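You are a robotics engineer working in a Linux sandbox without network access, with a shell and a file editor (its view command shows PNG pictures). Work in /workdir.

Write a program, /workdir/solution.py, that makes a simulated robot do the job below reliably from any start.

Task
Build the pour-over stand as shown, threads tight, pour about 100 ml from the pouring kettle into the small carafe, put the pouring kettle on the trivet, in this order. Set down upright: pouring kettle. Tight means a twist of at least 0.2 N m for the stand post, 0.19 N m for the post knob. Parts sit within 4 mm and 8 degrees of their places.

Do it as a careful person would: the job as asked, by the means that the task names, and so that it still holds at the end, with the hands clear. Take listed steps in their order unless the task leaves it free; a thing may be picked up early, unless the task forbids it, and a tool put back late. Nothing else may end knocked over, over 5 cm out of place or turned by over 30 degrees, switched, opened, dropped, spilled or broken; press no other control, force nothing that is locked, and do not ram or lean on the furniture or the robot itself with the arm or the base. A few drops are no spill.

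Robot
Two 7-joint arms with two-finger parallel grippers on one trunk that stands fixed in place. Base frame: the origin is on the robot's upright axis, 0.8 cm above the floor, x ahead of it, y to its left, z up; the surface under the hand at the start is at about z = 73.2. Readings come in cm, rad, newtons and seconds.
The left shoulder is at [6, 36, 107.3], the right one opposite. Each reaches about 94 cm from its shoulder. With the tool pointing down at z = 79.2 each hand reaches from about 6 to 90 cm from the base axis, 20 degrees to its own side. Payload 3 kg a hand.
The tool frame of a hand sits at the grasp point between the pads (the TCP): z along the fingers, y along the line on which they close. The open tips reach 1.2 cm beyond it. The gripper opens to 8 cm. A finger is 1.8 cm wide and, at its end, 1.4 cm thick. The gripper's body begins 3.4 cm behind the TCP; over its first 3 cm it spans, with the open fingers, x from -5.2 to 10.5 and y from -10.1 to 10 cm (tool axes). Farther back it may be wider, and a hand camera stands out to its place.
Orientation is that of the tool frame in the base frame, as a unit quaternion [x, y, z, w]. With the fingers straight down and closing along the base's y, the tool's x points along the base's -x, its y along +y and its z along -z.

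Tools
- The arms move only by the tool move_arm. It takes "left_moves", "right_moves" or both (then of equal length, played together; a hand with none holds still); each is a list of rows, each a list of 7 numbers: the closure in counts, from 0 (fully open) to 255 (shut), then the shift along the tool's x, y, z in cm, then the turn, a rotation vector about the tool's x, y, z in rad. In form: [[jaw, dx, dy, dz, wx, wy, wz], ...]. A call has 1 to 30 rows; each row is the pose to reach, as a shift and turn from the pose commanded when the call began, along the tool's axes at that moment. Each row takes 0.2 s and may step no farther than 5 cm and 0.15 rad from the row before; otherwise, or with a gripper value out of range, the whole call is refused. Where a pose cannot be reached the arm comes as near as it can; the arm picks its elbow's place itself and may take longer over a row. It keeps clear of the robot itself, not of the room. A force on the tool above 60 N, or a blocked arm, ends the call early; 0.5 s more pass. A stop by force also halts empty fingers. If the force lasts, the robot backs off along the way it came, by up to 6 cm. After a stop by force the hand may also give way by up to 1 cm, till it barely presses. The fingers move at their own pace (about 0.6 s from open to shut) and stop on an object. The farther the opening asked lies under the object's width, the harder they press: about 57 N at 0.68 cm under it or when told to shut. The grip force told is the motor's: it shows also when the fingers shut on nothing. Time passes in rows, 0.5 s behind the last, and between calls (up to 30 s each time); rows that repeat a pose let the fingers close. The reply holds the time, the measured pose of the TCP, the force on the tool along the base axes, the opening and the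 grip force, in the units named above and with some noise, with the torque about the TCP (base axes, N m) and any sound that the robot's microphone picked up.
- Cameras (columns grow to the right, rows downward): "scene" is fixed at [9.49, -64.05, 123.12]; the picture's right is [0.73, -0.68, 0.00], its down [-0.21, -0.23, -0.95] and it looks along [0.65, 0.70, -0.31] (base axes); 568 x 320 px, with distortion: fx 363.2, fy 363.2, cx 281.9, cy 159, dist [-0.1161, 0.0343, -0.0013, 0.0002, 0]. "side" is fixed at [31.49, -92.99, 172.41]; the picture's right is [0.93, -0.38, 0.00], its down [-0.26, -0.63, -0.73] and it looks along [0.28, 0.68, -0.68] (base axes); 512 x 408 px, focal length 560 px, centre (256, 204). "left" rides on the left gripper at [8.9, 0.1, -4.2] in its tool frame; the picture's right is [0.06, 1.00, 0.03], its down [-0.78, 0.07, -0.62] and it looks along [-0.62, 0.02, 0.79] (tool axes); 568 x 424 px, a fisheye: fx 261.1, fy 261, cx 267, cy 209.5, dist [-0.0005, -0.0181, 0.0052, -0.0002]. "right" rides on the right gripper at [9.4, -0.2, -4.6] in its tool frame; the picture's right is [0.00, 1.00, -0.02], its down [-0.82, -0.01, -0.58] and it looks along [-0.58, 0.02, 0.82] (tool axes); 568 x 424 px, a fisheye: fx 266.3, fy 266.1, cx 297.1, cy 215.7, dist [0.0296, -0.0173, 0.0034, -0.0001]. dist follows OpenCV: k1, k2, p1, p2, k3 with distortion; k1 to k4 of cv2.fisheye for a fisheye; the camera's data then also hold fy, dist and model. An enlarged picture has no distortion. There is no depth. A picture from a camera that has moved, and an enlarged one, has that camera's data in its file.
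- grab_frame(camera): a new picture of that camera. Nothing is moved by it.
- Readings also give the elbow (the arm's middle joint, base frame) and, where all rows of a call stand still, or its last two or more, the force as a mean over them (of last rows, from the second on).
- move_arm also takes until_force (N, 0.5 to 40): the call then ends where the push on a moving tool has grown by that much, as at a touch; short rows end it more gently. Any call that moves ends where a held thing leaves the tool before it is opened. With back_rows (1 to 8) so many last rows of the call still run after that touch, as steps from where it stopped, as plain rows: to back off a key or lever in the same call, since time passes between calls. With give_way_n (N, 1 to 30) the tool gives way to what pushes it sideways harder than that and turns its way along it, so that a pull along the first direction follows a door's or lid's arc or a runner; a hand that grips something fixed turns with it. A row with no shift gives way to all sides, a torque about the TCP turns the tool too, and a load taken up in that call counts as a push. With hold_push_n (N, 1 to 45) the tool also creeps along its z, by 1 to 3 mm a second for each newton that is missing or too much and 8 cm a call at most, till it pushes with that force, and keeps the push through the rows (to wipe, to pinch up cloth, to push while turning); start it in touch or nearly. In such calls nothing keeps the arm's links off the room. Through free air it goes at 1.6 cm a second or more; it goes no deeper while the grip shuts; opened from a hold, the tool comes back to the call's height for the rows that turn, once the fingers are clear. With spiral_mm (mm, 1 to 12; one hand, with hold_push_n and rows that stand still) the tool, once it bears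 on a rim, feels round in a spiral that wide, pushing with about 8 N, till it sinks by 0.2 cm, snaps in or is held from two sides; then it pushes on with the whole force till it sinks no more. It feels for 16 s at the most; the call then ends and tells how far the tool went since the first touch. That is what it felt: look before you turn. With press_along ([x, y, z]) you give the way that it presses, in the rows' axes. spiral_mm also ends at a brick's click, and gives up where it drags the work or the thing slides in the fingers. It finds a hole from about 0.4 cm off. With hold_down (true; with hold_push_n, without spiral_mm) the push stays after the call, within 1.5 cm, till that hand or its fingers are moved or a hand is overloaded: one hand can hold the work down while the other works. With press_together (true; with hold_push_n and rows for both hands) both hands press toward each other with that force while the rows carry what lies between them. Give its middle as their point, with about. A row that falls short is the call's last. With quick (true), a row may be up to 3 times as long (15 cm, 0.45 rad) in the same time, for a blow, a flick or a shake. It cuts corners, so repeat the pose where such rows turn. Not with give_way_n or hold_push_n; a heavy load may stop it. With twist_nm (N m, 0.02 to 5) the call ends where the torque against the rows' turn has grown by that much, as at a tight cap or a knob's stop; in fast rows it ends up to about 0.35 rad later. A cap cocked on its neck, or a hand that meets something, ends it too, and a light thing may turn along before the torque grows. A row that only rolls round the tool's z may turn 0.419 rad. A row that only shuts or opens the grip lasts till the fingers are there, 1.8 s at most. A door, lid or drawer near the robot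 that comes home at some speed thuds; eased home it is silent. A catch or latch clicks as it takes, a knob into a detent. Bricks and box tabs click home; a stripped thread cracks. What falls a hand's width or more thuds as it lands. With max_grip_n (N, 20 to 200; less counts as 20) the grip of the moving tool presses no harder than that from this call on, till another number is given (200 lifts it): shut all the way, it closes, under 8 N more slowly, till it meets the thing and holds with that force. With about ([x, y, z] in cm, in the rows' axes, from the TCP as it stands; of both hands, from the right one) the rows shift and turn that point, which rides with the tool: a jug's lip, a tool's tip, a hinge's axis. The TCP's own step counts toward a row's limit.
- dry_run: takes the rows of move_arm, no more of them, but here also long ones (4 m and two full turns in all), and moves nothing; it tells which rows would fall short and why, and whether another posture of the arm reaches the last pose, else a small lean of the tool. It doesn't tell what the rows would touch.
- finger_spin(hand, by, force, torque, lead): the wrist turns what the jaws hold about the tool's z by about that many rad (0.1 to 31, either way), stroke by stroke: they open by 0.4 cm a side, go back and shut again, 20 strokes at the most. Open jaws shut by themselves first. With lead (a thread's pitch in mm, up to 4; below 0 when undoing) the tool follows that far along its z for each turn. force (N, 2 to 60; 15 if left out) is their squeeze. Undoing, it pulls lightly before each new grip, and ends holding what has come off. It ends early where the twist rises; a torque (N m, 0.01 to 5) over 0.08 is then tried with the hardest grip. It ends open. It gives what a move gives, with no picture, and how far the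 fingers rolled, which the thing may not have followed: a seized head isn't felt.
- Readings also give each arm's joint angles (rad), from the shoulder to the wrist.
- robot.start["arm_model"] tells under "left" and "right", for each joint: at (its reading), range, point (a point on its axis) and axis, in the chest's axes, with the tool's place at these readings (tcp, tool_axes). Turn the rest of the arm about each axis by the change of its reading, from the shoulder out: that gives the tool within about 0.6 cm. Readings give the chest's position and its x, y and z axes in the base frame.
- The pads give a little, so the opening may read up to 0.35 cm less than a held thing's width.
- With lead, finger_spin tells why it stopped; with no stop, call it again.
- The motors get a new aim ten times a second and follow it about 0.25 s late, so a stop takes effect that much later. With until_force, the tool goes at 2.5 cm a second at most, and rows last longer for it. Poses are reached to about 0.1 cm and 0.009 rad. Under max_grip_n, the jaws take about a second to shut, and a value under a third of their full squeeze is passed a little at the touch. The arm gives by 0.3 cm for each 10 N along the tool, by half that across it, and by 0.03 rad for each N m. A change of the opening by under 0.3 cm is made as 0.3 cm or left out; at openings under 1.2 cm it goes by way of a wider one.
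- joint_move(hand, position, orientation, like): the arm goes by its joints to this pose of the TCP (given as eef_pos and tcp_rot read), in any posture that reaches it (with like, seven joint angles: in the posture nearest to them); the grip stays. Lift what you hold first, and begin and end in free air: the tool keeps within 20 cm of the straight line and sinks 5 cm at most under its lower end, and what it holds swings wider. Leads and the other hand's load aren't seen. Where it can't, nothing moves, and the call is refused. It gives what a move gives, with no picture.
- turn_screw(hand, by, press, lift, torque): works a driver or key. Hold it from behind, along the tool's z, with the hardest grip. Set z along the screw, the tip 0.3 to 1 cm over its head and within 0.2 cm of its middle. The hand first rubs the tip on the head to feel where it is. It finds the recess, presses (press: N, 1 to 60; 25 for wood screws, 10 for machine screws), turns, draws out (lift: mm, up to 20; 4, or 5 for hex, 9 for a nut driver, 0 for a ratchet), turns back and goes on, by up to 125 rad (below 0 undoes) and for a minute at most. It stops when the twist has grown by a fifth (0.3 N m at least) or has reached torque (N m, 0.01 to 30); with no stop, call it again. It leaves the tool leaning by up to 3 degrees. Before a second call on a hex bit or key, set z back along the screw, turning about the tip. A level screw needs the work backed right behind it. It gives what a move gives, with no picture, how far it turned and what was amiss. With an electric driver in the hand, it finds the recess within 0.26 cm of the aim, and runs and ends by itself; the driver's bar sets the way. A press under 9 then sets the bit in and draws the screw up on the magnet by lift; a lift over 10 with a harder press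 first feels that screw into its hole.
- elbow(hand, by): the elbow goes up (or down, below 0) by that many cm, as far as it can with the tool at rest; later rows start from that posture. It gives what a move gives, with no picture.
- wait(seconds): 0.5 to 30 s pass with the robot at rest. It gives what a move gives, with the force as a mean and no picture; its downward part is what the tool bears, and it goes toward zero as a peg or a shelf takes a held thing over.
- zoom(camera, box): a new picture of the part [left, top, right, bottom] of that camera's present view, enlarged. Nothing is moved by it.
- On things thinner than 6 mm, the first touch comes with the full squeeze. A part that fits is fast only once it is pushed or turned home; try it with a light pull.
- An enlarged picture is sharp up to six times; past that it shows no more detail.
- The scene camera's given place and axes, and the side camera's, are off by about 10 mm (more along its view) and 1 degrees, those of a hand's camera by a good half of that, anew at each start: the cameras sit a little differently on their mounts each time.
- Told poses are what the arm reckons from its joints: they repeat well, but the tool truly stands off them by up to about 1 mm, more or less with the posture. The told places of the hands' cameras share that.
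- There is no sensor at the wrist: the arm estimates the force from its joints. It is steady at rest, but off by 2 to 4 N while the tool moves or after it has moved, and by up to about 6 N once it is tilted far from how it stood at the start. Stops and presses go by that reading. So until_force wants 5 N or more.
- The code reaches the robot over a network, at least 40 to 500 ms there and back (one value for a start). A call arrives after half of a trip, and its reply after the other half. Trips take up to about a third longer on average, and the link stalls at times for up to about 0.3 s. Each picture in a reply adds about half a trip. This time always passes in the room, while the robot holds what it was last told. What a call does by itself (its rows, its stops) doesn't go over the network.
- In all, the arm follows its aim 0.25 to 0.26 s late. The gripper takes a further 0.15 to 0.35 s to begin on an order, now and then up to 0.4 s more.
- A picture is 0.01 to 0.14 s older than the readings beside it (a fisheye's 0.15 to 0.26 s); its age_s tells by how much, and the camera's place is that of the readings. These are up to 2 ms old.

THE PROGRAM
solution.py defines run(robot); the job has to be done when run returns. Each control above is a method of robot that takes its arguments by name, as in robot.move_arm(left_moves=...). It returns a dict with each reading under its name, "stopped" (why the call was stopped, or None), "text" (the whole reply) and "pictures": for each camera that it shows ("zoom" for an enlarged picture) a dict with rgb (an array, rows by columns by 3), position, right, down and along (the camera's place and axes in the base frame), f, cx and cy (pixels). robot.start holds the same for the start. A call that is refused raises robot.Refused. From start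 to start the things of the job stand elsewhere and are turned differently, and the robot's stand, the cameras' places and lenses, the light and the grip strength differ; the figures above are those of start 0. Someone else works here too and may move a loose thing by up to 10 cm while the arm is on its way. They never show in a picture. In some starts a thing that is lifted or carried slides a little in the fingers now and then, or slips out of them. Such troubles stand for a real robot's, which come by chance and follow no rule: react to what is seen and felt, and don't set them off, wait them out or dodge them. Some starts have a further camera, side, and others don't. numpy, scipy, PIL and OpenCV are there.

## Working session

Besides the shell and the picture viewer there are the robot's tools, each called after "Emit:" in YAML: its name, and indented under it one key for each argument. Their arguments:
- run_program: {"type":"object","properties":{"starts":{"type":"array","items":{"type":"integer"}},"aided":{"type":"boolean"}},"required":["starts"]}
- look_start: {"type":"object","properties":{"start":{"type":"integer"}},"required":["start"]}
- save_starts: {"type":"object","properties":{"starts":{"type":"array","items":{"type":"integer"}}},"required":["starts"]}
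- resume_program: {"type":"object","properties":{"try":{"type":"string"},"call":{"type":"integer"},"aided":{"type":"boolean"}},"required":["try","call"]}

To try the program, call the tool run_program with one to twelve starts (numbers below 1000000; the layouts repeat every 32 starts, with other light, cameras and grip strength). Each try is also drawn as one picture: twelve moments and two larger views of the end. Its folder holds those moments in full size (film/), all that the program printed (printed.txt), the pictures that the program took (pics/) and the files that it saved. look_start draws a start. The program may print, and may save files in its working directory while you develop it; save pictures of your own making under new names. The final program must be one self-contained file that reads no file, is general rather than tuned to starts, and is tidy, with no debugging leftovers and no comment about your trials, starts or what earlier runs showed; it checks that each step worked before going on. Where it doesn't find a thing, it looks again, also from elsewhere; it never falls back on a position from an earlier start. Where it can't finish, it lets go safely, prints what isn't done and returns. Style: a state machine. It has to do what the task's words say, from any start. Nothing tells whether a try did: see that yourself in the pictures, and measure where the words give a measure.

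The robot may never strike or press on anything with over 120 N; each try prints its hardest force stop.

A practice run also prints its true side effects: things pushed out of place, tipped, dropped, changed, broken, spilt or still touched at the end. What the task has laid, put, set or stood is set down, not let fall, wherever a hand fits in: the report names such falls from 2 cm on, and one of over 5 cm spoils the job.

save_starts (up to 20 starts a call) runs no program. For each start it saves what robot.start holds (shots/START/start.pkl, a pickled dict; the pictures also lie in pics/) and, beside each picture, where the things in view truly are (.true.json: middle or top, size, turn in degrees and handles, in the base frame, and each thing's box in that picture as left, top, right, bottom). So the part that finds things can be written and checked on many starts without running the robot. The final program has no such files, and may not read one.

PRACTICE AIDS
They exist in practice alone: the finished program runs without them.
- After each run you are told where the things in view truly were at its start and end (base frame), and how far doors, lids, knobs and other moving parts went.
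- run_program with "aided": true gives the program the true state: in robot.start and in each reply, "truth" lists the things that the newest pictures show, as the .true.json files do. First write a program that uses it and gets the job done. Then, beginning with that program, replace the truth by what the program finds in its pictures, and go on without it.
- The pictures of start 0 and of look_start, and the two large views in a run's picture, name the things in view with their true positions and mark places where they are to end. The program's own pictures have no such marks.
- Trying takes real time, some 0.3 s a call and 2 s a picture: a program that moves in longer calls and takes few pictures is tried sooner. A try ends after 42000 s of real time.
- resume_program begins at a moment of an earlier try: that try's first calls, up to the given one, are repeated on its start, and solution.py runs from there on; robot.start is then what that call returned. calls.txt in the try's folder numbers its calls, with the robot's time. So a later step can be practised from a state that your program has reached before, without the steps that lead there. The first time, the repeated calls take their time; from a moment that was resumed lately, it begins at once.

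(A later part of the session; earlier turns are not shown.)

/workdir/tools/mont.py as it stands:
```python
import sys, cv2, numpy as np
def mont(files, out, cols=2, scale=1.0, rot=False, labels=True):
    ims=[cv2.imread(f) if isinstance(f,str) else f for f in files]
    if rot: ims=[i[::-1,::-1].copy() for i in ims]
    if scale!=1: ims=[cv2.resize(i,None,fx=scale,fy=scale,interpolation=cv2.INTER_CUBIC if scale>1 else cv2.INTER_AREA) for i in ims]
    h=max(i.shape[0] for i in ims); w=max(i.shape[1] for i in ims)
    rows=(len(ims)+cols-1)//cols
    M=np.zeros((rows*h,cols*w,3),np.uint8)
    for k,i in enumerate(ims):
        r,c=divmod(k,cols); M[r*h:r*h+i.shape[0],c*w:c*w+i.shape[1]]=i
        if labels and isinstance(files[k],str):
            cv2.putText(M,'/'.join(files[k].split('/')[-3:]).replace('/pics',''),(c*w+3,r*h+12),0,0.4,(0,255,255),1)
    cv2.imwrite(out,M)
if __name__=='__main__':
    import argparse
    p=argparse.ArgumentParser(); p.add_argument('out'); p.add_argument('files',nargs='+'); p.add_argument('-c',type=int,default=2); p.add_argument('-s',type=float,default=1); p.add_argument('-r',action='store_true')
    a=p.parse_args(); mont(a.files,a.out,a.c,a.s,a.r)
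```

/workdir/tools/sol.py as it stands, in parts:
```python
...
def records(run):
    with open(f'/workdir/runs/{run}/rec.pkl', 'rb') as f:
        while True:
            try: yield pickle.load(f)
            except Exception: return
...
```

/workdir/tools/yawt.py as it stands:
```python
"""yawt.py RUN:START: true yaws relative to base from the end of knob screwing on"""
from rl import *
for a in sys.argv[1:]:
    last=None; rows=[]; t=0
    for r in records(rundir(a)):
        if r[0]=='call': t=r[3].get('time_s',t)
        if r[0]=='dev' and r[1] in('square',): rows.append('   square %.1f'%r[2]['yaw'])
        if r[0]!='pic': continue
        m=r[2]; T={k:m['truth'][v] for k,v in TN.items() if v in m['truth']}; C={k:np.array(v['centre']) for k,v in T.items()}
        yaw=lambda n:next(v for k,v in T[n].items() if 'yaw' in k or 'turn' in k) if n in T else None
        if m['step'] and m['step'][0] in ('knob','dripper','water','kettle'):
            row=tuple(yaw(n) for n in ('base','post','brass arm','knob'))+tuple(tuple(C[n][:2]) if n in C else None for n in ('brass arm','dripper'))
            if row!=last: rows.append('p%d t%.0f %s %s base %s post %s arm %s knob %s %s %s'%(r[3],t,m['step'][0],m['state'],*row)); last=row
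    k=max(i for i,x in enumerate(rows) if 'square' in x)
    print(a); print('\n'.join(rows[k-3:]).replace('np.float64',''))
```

View /workdir/tmp/a.png

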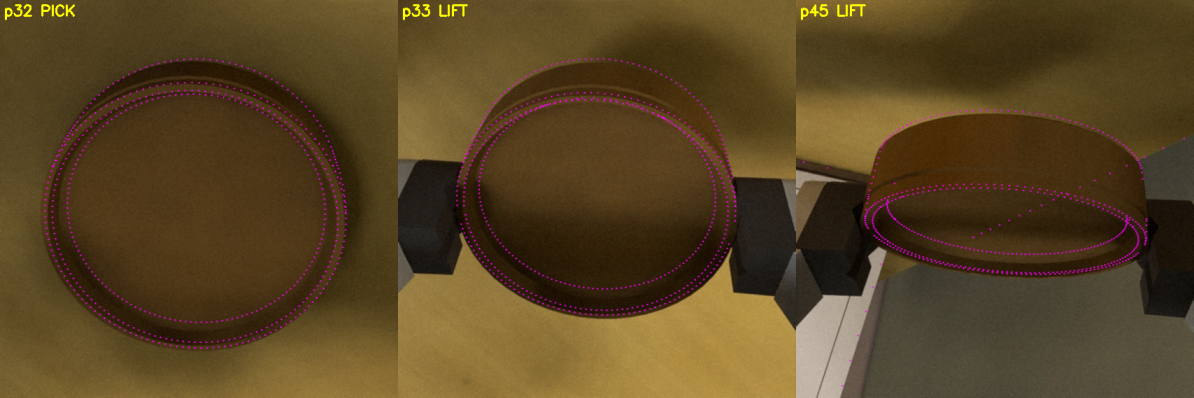

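```bash
cd /workdir; grep -n "square\|armyaw\|ring\|^SCREW" runs/053_start98/log.txt | cut -c1-150; sed -n '/^SCREW \[.knob/,/^RELEASE/p' runs/053_start98/log.txt | tail -22 | cut -c1-150;  cd tools; python yawt.py 053:98 | tail -24; cd ..; grep -h -A1 "square" runs/05[123]*/log.txt | grep square | awk '{printf "%s ", $3}'
```

```text
170:SCREW ['post'] right  call 274 t 570.6 cpu 70 cost 0.8
268:SCREW ['knob'] left  call 418 t 865.4 cpu 80 cost 1.0
310:    square p149 yaw=3.71 like=1.35
316:    armyaw p150 rot=[ 0.   -0.01  3.8 ]
332:    ring p158 aside=-0.03
    stroke p140 turned=3.55 dz=0.09 off=[-0.08 -0.02 -0.1 ] force=[-7.1  2.6 16.8] gap=2.66
    measure p141 base by=[ 0.04 -0.02  0.  ] like=1.49 err=[ 0.18  0.01 -0.26]
    twist p141 withstood=False drag=0.14 to_go=5.66
    stroke p141 turned=3.54 dz=0.09 off=[-0.01 -0.02 -0.13] force=[-3.5  2.5 15.5] gap=2.7
    measure p142 base by=[-0.04  0.01  0.  ] like=1.5 err=[ 0.14  0.02 -0.26]
    twist p142 withstood=False drag=0.25 to_go=2.11
    stroke p142 turned=3.55 dz=0.12 off=[-0.04 -0.03 -0.11] force=[-8.2  5.2 17.3] gap=2.68
    measure p143 base by=[ 0.01 -0.02  0.  ] like=1.48 err=[ 0.16  0.   -0.26]
    twist p143 withstood=False drag=0.08 to_go=-1.44
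    stroke p143 turned=3.55 dz=0.13 off=[-0.07 -0.03 -0.12] force=[-7.9  4.6 16.9] gap=2.56
    measure p144 base by=[-0.07  0.    0.  ] like=1.44 err=[ 0.09  0.   -0.26]
    twist p144 withstood=True drag=-0.01 to_go=-2.71
    measure p145 base by=[-0.01 -0.   -0.  ] like=1.45 err=[ 0.08  0.   -0.26]
    twist p145 withstood=True drag=-0.06 to_go=-2.73
    measure p146 base by=[ 0.01 -0.    0.  ] like=1.45 err=[ 0.1  -0.   -0.26]
    twist p146 withstood=True drag=-0.01 to_go=-2.75
    measure p147 base by=[ 0.02 -0.    0.  ] like=1.44 err=[ 0.12 -0.   -0.26]
    twist p147 withstood=True drag=-0.05 to_go=-2.76
    stroke p147 turned=1.32 dz=0.04 off=[-0.01  0.02 -0.05] force=[0.  0.2 3.7] gap=2.54
    square p149 yaw=3.71 like=1.35
    screw p149 to_go=-2.76 vain=0
RELEASE ['knob'] left  call 502 t 1062.2 cpu 83 cost 3.3
053:98
p144 t1048 knob SCREW base -91.0 post -95.0 arm -85.0 knob -69.0 ((73.0), (-3.9)) ((55.4), (-32.3))
p145 t1051 knob SCREW base -91.0 post -96.0 arm -86.0 knob -70.0 ((72.9), (-3.9)) ((55.4), (-32.3))
p146 t1053 knob SCREW base -91.0 post -97.0 arm -87.0 knob -71.0 ((72.8), (-3.9)) ((55.4), (-32.3))
   square 3.7
p154 t1100 dripper LIFT base -91.0 post -97.0 arm -87.0 knob -71.0 ((72.8), (-3.9)) ((55.3), (-32.3))
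p155 t1106 dripper AIM base -91.0 post -97.0 arm -87.0 knob -71.0 ((72.8), (-3.9)) ((72.3), (-7.6))
p158 t1110 dripper AIM base -91.0 post -97.0 arm -87.0 knob -71.0 ((72.8), (-3.9)) ((73.0), (-7.6))
p159 t1125 dripper CHECK base -91.0 post -97.0 arm -87.0 knob -71.0 ((72.8), (-3.9)) ((73.0), (-7.7))
yaw=-2.03 yaw=-1.87 yaw=-1.41 yaw=-5.36 yaw=-3.89 yaw=-0.79 yaw=-2.19 yaw=-1.84 yaw=-1.38 yaw=-0.6 yaw=-3.32 yaw=-1.34 yaw=-0.05 yaw=0.74 yaw=-0.18 yaw=-2.69 yaw=-1.66 yaw=-0.56 yaw=2.18 yaw=-2.54 yaw=-2.33 yaw=-1.43 yaw=-0.28 yaw=-3.29 yaw=-1.4 yaw=0.0 yaw=-2.67 yaw=-2.36 yaw=-1.43 yaw=-1.75 yaw=-1.61 yaw=-0.63 yaw=0.31 yaw=0.66 yaw=0.66 yaw=-2.1 yaw=-2.1 yaw=-2.07 yaw=0.39 yaw=-1.59 yaw=-1.72 yaw=-1.52 yaw=-2.61 yaw=-2.52 yaw=-1.65 yaw=-0.6 yaw=-0.39 yaw=-2.28 yaw=-2.22 yaw=-1.61 yaw=3.71 yaw=0.28 
```

```bash
cd /workdir/tools; cat > ay2.py <<'EOF'
"""ay2.py RUN...: true arm yaw relative to base through the knob step"""
from rl import *
for a in sys.argv[1:]:
  for d in sorted(glob.glob(f'/workdir/runs/{a}_*'),key=lambda d:int(d.split('start')[1])):
    out=[]; last=None; by=None
    for r in records(os.path.basename(d)):
        if r[0]!='pic': continue
        m=r[2]; T=m['truth']
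        k=[x for x in (T.get('stand base') or {}) if 'turn' in x or 'yaw' in x]
        if k: by=T['stand base'][k[0]]; key=k[0]
        if 'brass arm' in m['built'] and 'brass arm' in T and by is not None:
            y=round((T['brass arm'][key]-by+180)%360-180)
            tag=m['step'][0][:2]+m['state'][:3]
            if not last or y!=last[1]: out.append(f"{tag if not last or tag!=last[0] else ''}{y:+d}"); last=tag,y
    if out: print(a,d.split('start')[1],*out)
EOF
python ay2.py 052 053
```

```text
052 65 brCHE+0 knSCR+1 +0 -1 +4 +1 -2 -1 +0 drPIC+1
052 66 brCHE+0 knSCR+1 +2 +1 +2 +3 +1 +2
052 67 brCHE-1 knSCR+0 -1 -2 -3 +2 -3 -2 knCHE+0 drCHE-3
052 68 brCHE+0 knSCR-1 +0 -1 -2 -1 -2 -1
052 69 brCHE+0 knSCR-1 +0 -1 -2 -3 -1 -4 -3 -2 +0 knCHE+1
052 70 brCHE+0 knSCR+2 +1 +0 +1 -3 +3 -3 -2 -1 knCHE+1 drCHE+0
052 71 brCHE-2
052 73 brCHE+1 knSCR+0 -1 +0 knCHE+1 drCHE+0
052 74 brCHE+0 knSCR+1 +2 +1 +0 +7 +0
052 75 brCHE+0 knSCR+1 +5 +1 drCHE+0
053 72 brCHE+2 knSCR+3 +2 +3 +2 +5 +2 +1
053 76 brCHE-1 knSCR-2 -1 -2 knCHE-1
053 77 brCHE+0 knSCR-1 -2 -3 +3 -1 -3 -2 knCHE+0
053 78 brCHE-1 knSCR+0 -1 +0 -1 +0 -1 +4 -1 -2
053 79 brCHE+0 knSCR+1 +0
053 96 brCHE-2 knSCR-3 -2 +3 -2 -3 -2 -1 knCHE+0
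053 98 brCHE+0 knSCR-1 +1 +6 +5 +4 +6 +5 +4
053 99 brCHE+0 knSCR+1 +7 +1
053 100 brCHE+1 knSCR+2 +0
053 101 brCHE+0 knSCR-1 -2 +4 -2 knCHE+0 drCHE-1
```

```bash
cd /workdir && ls && wc src/*.py
```

```text
data
pics
runs
shots
solution.py
src
start0
tmp
tools
   109    384   3249 src/a_geometry.py
   136    891   7169 src/b_shapes.py
   109    891   7156 src/c_things.py
   351   2310  19027 src/d_vision.py
   196   1258  10475 src/e_kinematics.py
   233   1659  14172 src/f_scene.py
   359   2614  21935 src/g_planner.py
   536   3172  29221 src/h_job.py
    69    229   3963 src/x_explore.py
    25    128   2087 src/x_head.py
    69    626   5186 src/z_dev.py
  2192  14162 123640 total
```

```bash
cd /workdir && cat src/h_job.py | head -420
```

```text
from g_planner import *


# ---------------------------------------------------------------- the job

WANTED_ML, ML_PER_RAD, FIRST_TILT = 100.0, 660.0, 0.1
ROUGH_TABLE = 73.8
AROUND = np.r_[np.eye(3), -np.eye(3)]
TIGHT_NM, SNUG_NM, SCREW_PUSH = 0.25, 0.38, 16.0
MOST_TROUBLES, MOST_ERRANDS = 7, 16
STEPS = {"cork pad": "lay the cork pad in the base", "carafe": "stand the carafe on the pad",
         "post": "screw the post onto the base", "brass arm": "put the brass arm on the post",
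         "knob": "screw the knob onto the post", "dripper": "set the dripper in the ring",
         "water": "pour 100 ml into the carafe", "kettle": "put the kettle on the trivet"}


State = Enum("State", "CALIBRATE SURVEY SEARCH PLAN PICK LIFT CARRY AIM SEAT SCREW POUR RELEASE CHECK RECOVER LET_GO PARK END")


class Job:
    """The state machine. Each state has a method of its name, which does its work and gives the next state."""

    def __init__(self, robot):
        self.robot, self.scene = robot, Scene()
        self.hands = [Hand(robot, "left"), Hand(robot, "right")]
        self.planner = Planner(self.scene, self.hands)
        self.state, self.todo, self.lost = State.CALIBRATE, list(STEPS), []
        self.troubles = self.errands = self.misses = self.screwed = 0
        self.name, self.hand, self.width = self.todo[0], self.hands[0], 8.0
        self.grasp = self.posture = self.stops = self.goal = self.origin = None
        self.finger_pictures, self.empty, self.tilt, self.poured = [], None, FIRST_TILT, 0.0

    def run(self):
        while self.state is not State.END:
            self.state = self.advance()
        for step in self.todo:
            print("Not done:", STEPS[step])

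    def advance(self):
        try:
            return getattr(self, self.state.name.lower())()
        except (Trouble, self.robot.Refused) as trouble:
            print(f"Trouble in {self.state.name}: {trouble}")
            self.troubles += 1
            self.lost += [name for name in getattr(trouble, "lost", ()) if name not in self.lost]
            if self.state in (State.LET_GO, State.PARK):
                return State(self.state.value + 1)
            return State.RECOVER if self.troubles <= MOST_TROUBLES else State.LET_GO

    @property
    def part(self):
        return PARTS[self.name]

    @property
    def opening(self):
        return min(self.width + self.part.play, 8)

    @property
    def to_go(self):
        """About how far the thread has yet to be turned."""
        return 2 * np.pi * self.part.thread / THREAD_LEAD - self.screwed

    @property
    def helper(self):
        return self.planner.other(self.hand)

    # ------------------------------------------------------------ states

    def calibrate(self):
        """Finds how the cameras sit on the hands, and the base, the table and the leaflet from above."""
        self.finger_pictures, pictures = [], []
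        for hand in self.hands:
            if self.troubles:
                hand.glide([pose(6 * heading(2.4 * self.troubles)) @ hand.tool], 0.5)
            own = []
            for opening, sides in ((2, [0]), (8, [-5.3, 5.3])):
                hand.grip(opening)
                hand.stay(2)
                own += [hand.look(apply(hand.tool, [(1, y - 3.5, -3.6), (1, y + 3.5, -3.6), (1, y, 2.2)])) for y in sides]
            rough_mount(own)
            calibrate(own)
            self.finger_pictures += own
            pictures.append(hand.look())
        middle = np.r_[np.mean([place(hand.tool)[:2] for hand in self.hands], 0) + [10, 0], ROUGH_TABLE]
        self.scene.find_room(pictures, middle)
        self.troubles = 0
        return State.SURVEY

    def survey(self):
        """Looks at both sides of the base from two places each, and finds every thing of the job."""
        scene, pictures = self.scene, []
        for hand in self.hands:
            left = scene.poses["room"][:3, 1]
            target, eyes = place(scene.poses["base"]) + left * 14 * hand.outward, []
            self.make_way(hand)
            for _ in range(2):
                self.travel(hand, *self.planner.viewpoint(hand, target, [48], [58, 72], eyes, scene.poses))
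                pictures += [hand.look(apply(pose(target) @ all_round(8), [30, 0, 3])), hand.look(self.outline("base"))]
                eyes.append(pictures[-1].eye)
        for _ in range(2):
            base = max(scene.poses["base"] @ all_round(2), key=lambda at: scene.likeness("base", at, pictures[1::2], ()) or 0)
            scene.poses["base"] = calibrate(self.finger_pictures, scene.shapes["base"], base, pictures[1::2])
        scene.refit_room(pictures[::2])
        self.lost = scene.search(LOOSE, pictures[::2], place(scene.poses["base"]), 44)
        scene.note_clutter(pictures[::2])
        return State.SEARCH

    def search(self):
        """Looks for the first of the lost things from more and more places, and for others that it may have pushed away."""
        scene, pictures = self.scene, []
        if not self.lost:
            return State.PLAN
        name, free = self.lost[0], [hand for hand in self.hands if not hand.held]
        for look in range(6):
            target = place(scene.poses["base"]) + scene.poses["room"][:3, 1] * (-18 if name in LOOSE[:2] else 18)
            if name in scene.poses and look < 4:
                target = apply(scene.poses[name], scene.shapes[name].middle)
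            hand = min(free, key=lambda hand: norm(hand.chain.points[0] - target))
            self.make_way(hand)
            hand.grip(8)
            eyes = [picture.eye for picture in pictures]
            self.travel(hand, *self.planner.viewpoint(hand, target, [40, 52], [45, 60, 75], eyes, scene.poses))
            pictures.append(hand.look(target + AROUND * norm(place(hand.tool) - target) * (0.55 + 0.03 * look)))
            if look:
                doubted = self.lost + (scene.moved(pictures[-3:]) if look > 1 else [])
                names = [each for each in ["base", *LOOSE] if each in doubted]
                missing = scene.search(names, pictures[-3:], target, 20 + 5 * look, 1.19 - 0.04 * look)
                self.lost = [each for each in self.lost if each in missing]
            if name not in self.lost:
                return State.SEARCH
        raise Trouble(f"the {name} was not found")

    def plan(self):
        if not self.todo:
            return State.PARK
        if self.hand.held:
            self.measure_hold()
            return State.CARRY
        self.name = "kettle" if self.todo[0] == "water" else self.todo[0]
        if self.name in self.scene.built or (not self.part.thread and self.todo[0] != "water" and self.scene.is_seated(self.name)):
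            return State.CHECK
        self.errands += 1
        if self.errands > MOST_ERRANDS:
            raise Trouble(f"moving things about does not bring the {self.name} to its place")
        errand = self.planner.next_errand(self.name, self.todo[0] == "water")
        self.name, self.hand, self.grasp, self.width, self.posture, self.stops = errand[1:]
        return State.PICK

    def pick(self):
        hand, name, part, scene = self.hand, self.name, self.part, self.scene
        self.make_way(hand)
        hand.grip(self.opening)
        self.travel(hand, scene.poses[name] @ self.grasp @ shift(z=-BACK_OFF), self.posture)
        self.check_surroundings(hand)
        hand.way_out = hand.tool
        for distances in ([BACK_OFF - 1.5, 3.5], [0.0]):
            self.measure(hand, name)
            tool = scene.poses[name] @ self.grasp
            way = tool @ shift(z=np.negative(distances))
            if hand.follow(way, 0.12, until_force=8) and apart(hand.tool, way[-1])[0] > 0.3:
                raise Trouble(f"the hand met something on its way to the {name}", name)
        if part.thread and scene.is_seated(name):
            return State.SCREW
        hand.grip(0, part.grip)
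        if self.dropped():
            raise Trouble(f"the fingers missed the {name}", name)
        astray, self.origin = place(inverse(hand.tool) @ tool), scene.poses.pop(name)
        hand.held, hand.hold = name, shift(y=-astray[1]) @ inverse(hand.tool) @ self.origin
        return State.LIFT

    def lift(self):
        """Raises the thing a little, and sets it back for another grasp if it sags in the fingers."""
        hand, name, low = self.hand, self.name, self.hand.tool
        hand.way_out = shift(z=2 if name == "kettle" else LIFT) @ low
        self.withdraw(hand)
        if self.measure_hold() > 0.07 and (name == "kettle" or self.troubles < 3):
            hand.follow([low], 0.1, until_force=14)
            self.scene.poses[name], hand.held, hand.way_out = self.origin, None, low @ shift(z=-BACK_OFF)
            self.planner.shunned.append((hand, self.posture))
            raise Trouble(f"the {name} sags in the fingers", name)
        return State.CARRY

    def carry(self):
        hand, name, pour = self.hand, self.name, self.todo[0] == "water" and self.stops is None
        self.make_way(hand)
        goals = self.planner.goals(name, pour) if self.stops is None else self.stops
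        grasp = inverse(hand.hold)
        if name == "kettle":
            cost, _, goal, way = self.planner.level_ways(hand, hand.q[None], (hand.tool @ hand.hold)[None], grasp[None], goals, pour)
            if not np.isfinite(cost):
                raise Trouble("no way was found to carry the kettle")
            hand.glide(way, 0.4)
            self.goal = goals[goal]
        else:
            cost, postures = self.planner.handle(hand, name, goals, grasp[None], self.stops is None, leeway=0.45)
            self.goal, posture = self.planner.cheapest(cost[0], postures[0], goals, f"set the {name} down")
            self.travel(hand, shift(z=rise_over(name) if self.stops is None else LIFT) @ self.goal @ grasp, posture)
        return State.POUR if pour else State.AIM

    def aim(self):
        """Brings the held thing to just over its place, by sight."""
        hand, name, part, scene = self.hand, self.name, self.part, self.scene
        if self.measure_hold() > 0.12:
            raise Trouble(f"the {name} has turned in the fingers")
        self.check_surroundings(hand)
        if self.stops is None:
            parents = dict.fromkeys(["base"] * (name != "kettle") + [part.parent])
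            on_parent = inverse(scene.poses[part.parent]) @ self.goal
            self.measure(hand, *parents)
            self.goal = scene.poses[part.parent] @ on_parent
        if name == "post":
            self.goal = pose(heading(2.4 * self.misses) * 0.11 * np.sqrt(self.misses)) @ self.goal
        hand.way_out = hand.tool
        for height in (1.3, 1.1, 0.9):
            hand.glide([shift(z=part.entry + height) @ self.goal @ inverse(hand.hold)], 0.1)
            if self.measure_hold() > 0.12:
                raise Trouble(f"the {name} has turned in the fingers")
            dev("aim", miss=self.off_goal()[:2])  # DEV
            if norm(self.off_goal()[:2]) < (0.06 if self.stops is None and name != "kettle" else 0.25):
                break
        return State.SEAT

    def seat(self):
        """Lowers the held thing till it bears, and feels for the hole if it stays high."""
        hand, name, part = self.hand, self.name, self.part
        into_hole, halfway = self.stops is None and name != "kettle", min(0.45 * part.entry, 0.5)
        for _ in range(1 if into_hole else 2):
            if self.off_goal()[2] > 0.35:
                hand.follow([shift(z=-0.7 - self.off_goal()[2]) @ hand.tool], 0.035, until_force=6)
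        if self.dropped() or abs(self.off_goal()[2]) > halfway:
            self.measure_hold()
        high = self.off_goal()[2]
        dev("seat", high=high)  # DEV
        if into_hole and (high > halfway or name == "knob"):
            felt = hand.press_down(8, 3, spiral_mm=4)
            high = self.off_goal()[2] - 0.15 * ("sank" in (felt or ""))
            dev("spiral", high=high, found=felt)  # DEV
        highest = halfway + (0.1 if part.thread else 0.15 + 0.1 * self.misses) if into_hole else 0.6 if name == "kettle" else 1.2
        if self.dropped() or not -0.6 < high < highest:
            self.misses += into_hole
            if into_hole and part.thread:
                hand.follow([hand.tool @ turn(z=-0.5)], 0.5)  # frees a thread that may have caught
            raise Trouble(f"the {name} did not come to rest in its place")
        if into_hole and name == "dripper":
            self.centre_ring()
        self.scene.poses[name], self.screwed = self.goal, 0.0
        return State.SCREW if into_hole and part.thread else State.RELEASE

    def screw(self):
        """Screws the post or the knob tight. For the knob, the other hand bars the brass arm from turning along."""
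        hand, helper, name, scene = self.hand, self.helper, self.name, self.scene
        spot = place(self.pose_of(name)) + UP * self.part.grasps[0, 2, 3]
        on_axis = frame(spot, -UP, hand.tool[:3, 0])
        hand.held, hand.way_out, self.lost = None, on_axis @ shift(z=-BACK_OFF), ["base", name]
        far, angle = apart(hand.tool, on_axis)
        dev("axis", far=far, angle=angle)  # DEV
        if far > 0.2 or angle > 0.035:
            hand.grip(self.opening)
            for height in (1.0, 0.0):
                hand.glide([shift(z=height) @ on_axis], 0.1)
        self.measure(hand, "base")
        if name == "knob":
            tool, posture = self.planner.backstop(helper)
            helper.grip(0, 20)
            self.travel(helper, tool @ shift(z=-BACK_OFF), posture)
            helper.way_out, on_base = helper.tool, inverse(scene.poses["base"]) @ tool
        vain, tight = 0, False
        while not tight:
            if vain > 8:
                raise Trouble(f"the {name} does not get tight")
            if name == "knob" and apart(helper.tool, scene.poses["base"] @ on_base)[0] > 0.12:
                helper.glide([scene.poses["base"] @ on_base], 0.12)
            hand.grip(0)
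            if self.dropped():
                raise Trouble(f"the fingers missed the {name}")
            torque, push = np.interp(vain, [2, 6], [SNUG_NM, TIGHT_NM]), np.interp(vain, [2, 6], [16, 8])
            to_go, top = self.to_go, hand.tool[2, 3]
            most = max(to_go - 2.1, 0.22) if name == "post" and to_go > 0.3 else STROKE  # a tight post may take the base along
            tight = self.stroke(np.clip(STROKE - hand.wound(), 0.1, min(most, STROKE)), torque, push)
            turned = to_go - self.to_go
            dev("stroke", turned=turned, dz=top - hand.tool[2, 3], off=place(hand.tool) - spot, force=hand.reading("force"), gap=hand.gap)  # DEV
            vain = vain + (most > 1.2) if turned < 1.2 or self.to_go < -2 * STROKE else 0
            spot[2] -= np.clip(top - hand.tool[2, 3], 0, turned * THREAD_LEAD / (2 * np.pi))
            if norm((axis := place(scene.seat(name))[:2]) - spot[:2]) > 0.35:
                spot[:2] = axis
            if tight and name == "knob":
                self.square_arm()
            hand.grip(self.width + 2)
            hand.roll(0 if tight else -hand.wound(), 0.4, 0.08 * push)  # the push has left the arm's aim below the hand
            hand.glide([frame(spot, -UP, hand.tool[:3, 0])], 0.2)
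        dev("screw", to_go=self.to_go, vain=vain)  # DEV
        self.lost = []
        return State.RELEASE

    def release(self):
        hand = self.hand
        hand.grip(self.opening)
        hand.held, hand.way_out = None, hand.tool @ shift(z=-BACK_OFF)
        if self.stops is None:
            self.scene.add_to_stand(self.name)
        self.withdraw(self.helper)
        self.withdraw(hand)
        return State.CHECK if self.stops is None else State.PLAN

    def check(self):
        """Sees that the thing sits in its place."""
        scene, name, hand = self.scene, self.name, self.hand
        if self.troubles:
            middle = apply(scene.poses[name], scene.shapes[name].middle)
            self.travel(hand, *self.planner.viewpoint(hand, middle, [28, 36], [45, 60], (), scene.built + [name]))
        picture, covers = hand.look(self.outline(name, self.part.parent)), self.covers(name)
        self.measure(hand, "trivet" if name == "kettle" else "base", picture=picture)
        freedom = (0.1, 0.1, 0.03, 0.05, 0.05, 0.2) if name == "brass arm" else (1, 1, 0.05, 0.01, 0.01, 0.2 * (name == "kettle"))
        at = scene.poses[name] = fit(scene.shapes[name], scene.poses[name], [picture], freedom, covers, scene.poses[name])
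        likeness = scene.likeness(name, at, [picture], covers) or 0
        dev("check", name=name, at=at, off=place(at) - place(scene.seat(name)), rot=np.degrees(rotvec(inverse(scene.seat(name)) @ at)), like=likeness)  # DEV
        if name == "knob": dev("armyaw", rot=np.degrees(rotvec(inverse(scene.seat("brass arm")) @ fit(scene.shapes["brass arm"], scene.seat("brass arm"), [picture], (0.3, 0.3, 0.05, 0.01, 0.01, 0.2), self.covers("brass arm")))))  # DEV
        if not self.part.thread and (likeness < 0.8 or not scene.is_seated(name)):
            scene.built = [other for other in scene.built if other != name]
            raise Trouble(f"the {name} is not in its place", name)
        scene.add_to_stand(name)
        return self.step_done()

    def pour(self):
        """Tips the kettle bit by bit over the dripper while the other hand's camera watches the level in the carafe."""
        hand, helper, scene = self.hand, self.helper, self.scene
        helper.grip(8)
        self.travel(helper, *self.planner.level_view(helper, yaw_of(self.goal)))
        base = scene.poses["base"]
        self.measure(helper, "base")
        view, carafe = self.outline("cork pad", "carafe"), scene.poses["carafe"]
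        if apart(base, scene.poses["base"])[0] < 1:
            scene.move("base", base)  # so low a view tells the distance too poorly to aim the spout by
        self.empty = self.empty or (helper.look(view), carafe)
        hand.way_out, step, looks = hand.tool, 0.0, 0
        while looks or self.poured < WANTED_ML - 4:
            if not looks:
                self.tilt, expected = self.tilt + step, self.poured + step * ML_PER_RAD
            if self.tilt > MOST_TILT + 0.1:
                raise Trouble("the kettle gives too little water")
            self.measure_hold(0.3)
            self.tip(self.tilt, 0.01 * bool(looks))
            hand.stay(10)
            wet, volumes, merit = water_levels((helper.look(view), carafe), self.empty)
            merit *= (volumes > 12) * (0.4 + 0.6 * ramp(abs(volumes - expected), 60, 25))
            self.poured = volumes[merit.argmax()] if merit.max() > 0.2 else expected * wet
            dev("pour", tilt=np.degrees(self.tilt), poured=self.poured, ml=volumes[merit.argmax()], wet=wet, merit=merit.max())  # DEV
            looks = (looks + 1) % 4 if 0 < self.poured < WANTED_ML + 18 else 0  # the water runs on for a while after each step
            step = np.clip(0.85 * (WANTED_ML + 1 - self.poured) / ML_PER_RAD, 0.007, 0.04)
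        self.tip(0.0)
        hand.way_out = None
        return self.step_done()

    def recover(self):
        """Gets both hands into free air, and notes a thing that has left the fingers."""
        hand, scene = self.hand, self.scene
        if not scene.poses:
            return State.CALIBRATE
        if hand.held and self.dropped():
            at = self.pose_of(hand.held)
            fall = apply(at, scene.shapes[hand.held].hull)[:, 2].min() - scene.table
            scene.poses[hand.held] = shift(z=-fall) @ at
            self.lost, hand.held = list(dict.fromkeys([hand.held, *self.lost])), None
            if fall < BACK_OFF and hand.way_out is None:
                hand.way_out = hand.tool @ shift(z=2 - BACK_OFF)
        if not hand.held:
            hand.grip(self.opening)
        elif self.troubles % 3 == 0:
            self.stops = self.resting_places()
        if self.posture is not None and self.troubles > bool(self.lost) + 2 * bool(hand.held):
            self.planner.shunned.append((hand, self.posture))
        for each in (self.helper, hand):
            self.withdraw(each)
        if self.troubles > 1 and hand.tool[2, 3] < scene.table + 20 and self.planner.hand_room(hand.tool[None], hand.gap)[0] < 1:
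            hand.follow([shift(z=6) @ hand.tool], 0.1, until_force=8)
        return State.SEARCH if len(scene.poses) > 3 else State.SURVEY

    def let_go(self):
        """Gives up: puts a held thing down on a free place of the table, or else on what is under it."""
        hand, scene = self.hand, self.scene
        self.recover()
        if hand.held:
            self.stops = self.resting_places()
            with suppress(Trouble, self.robot.Refused):
                self.carry()
            hand.follow([shift(z=scene.table - 0.7 - (hand.tool @ hand.hold)[2, 3]) @ hand.tool], 0.08, until_force=6)
            scene.poses[hand.held] = hand.tool @ hand.hold
            self.release()
        return State.PARK

    def park(self):
        for hand in (self.hand, self.helper) if self.scene.poses else ():
            self.make_way(hand)
        return State.END

    # ------------------------------------------------------------ what the states share

    def step_done(self):
        self.todo.pop(0)
        self.troubles = self.errands = self.misses = self.screwed = 0
        self.planner.shunned, self.stops = [], None
        return State.PLAN

    def resting_places(self):
        """Where the held thing may be put down: on the bare table, or where it lay."""
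        places = self.scene.free_places(self.hand.held).reshape(-1, 4, 4)
        lay_loose = self.origin[2, 3] < self.scene.table + 0.5 or abs(self.origin[2, 2]) < 0.5
        return np.concatenate([places, [self.origin]]) if lay_loose or not len(places) else places

    def travel(self, hand, tool, posture):
        """Takes the hand through free air to the pose, in about this posture."""
        route = self.planner.route(hand, hand.chain.track(posture[None], tool[None], 6)[0][0])
        for start, goal in zip(route, route[1:]):
            hand.swing(start, goal)
        hand.stay(1)

    def withdraw(self, hand):
        if hand.way_out is not None:
            way_out, hand.way_out = hand.way_out, None
            hand.glide([way_out if hand.held else frame(place(way_out), way_out[:3, 2], hand.tool[:3, 0])], 0.2)
```

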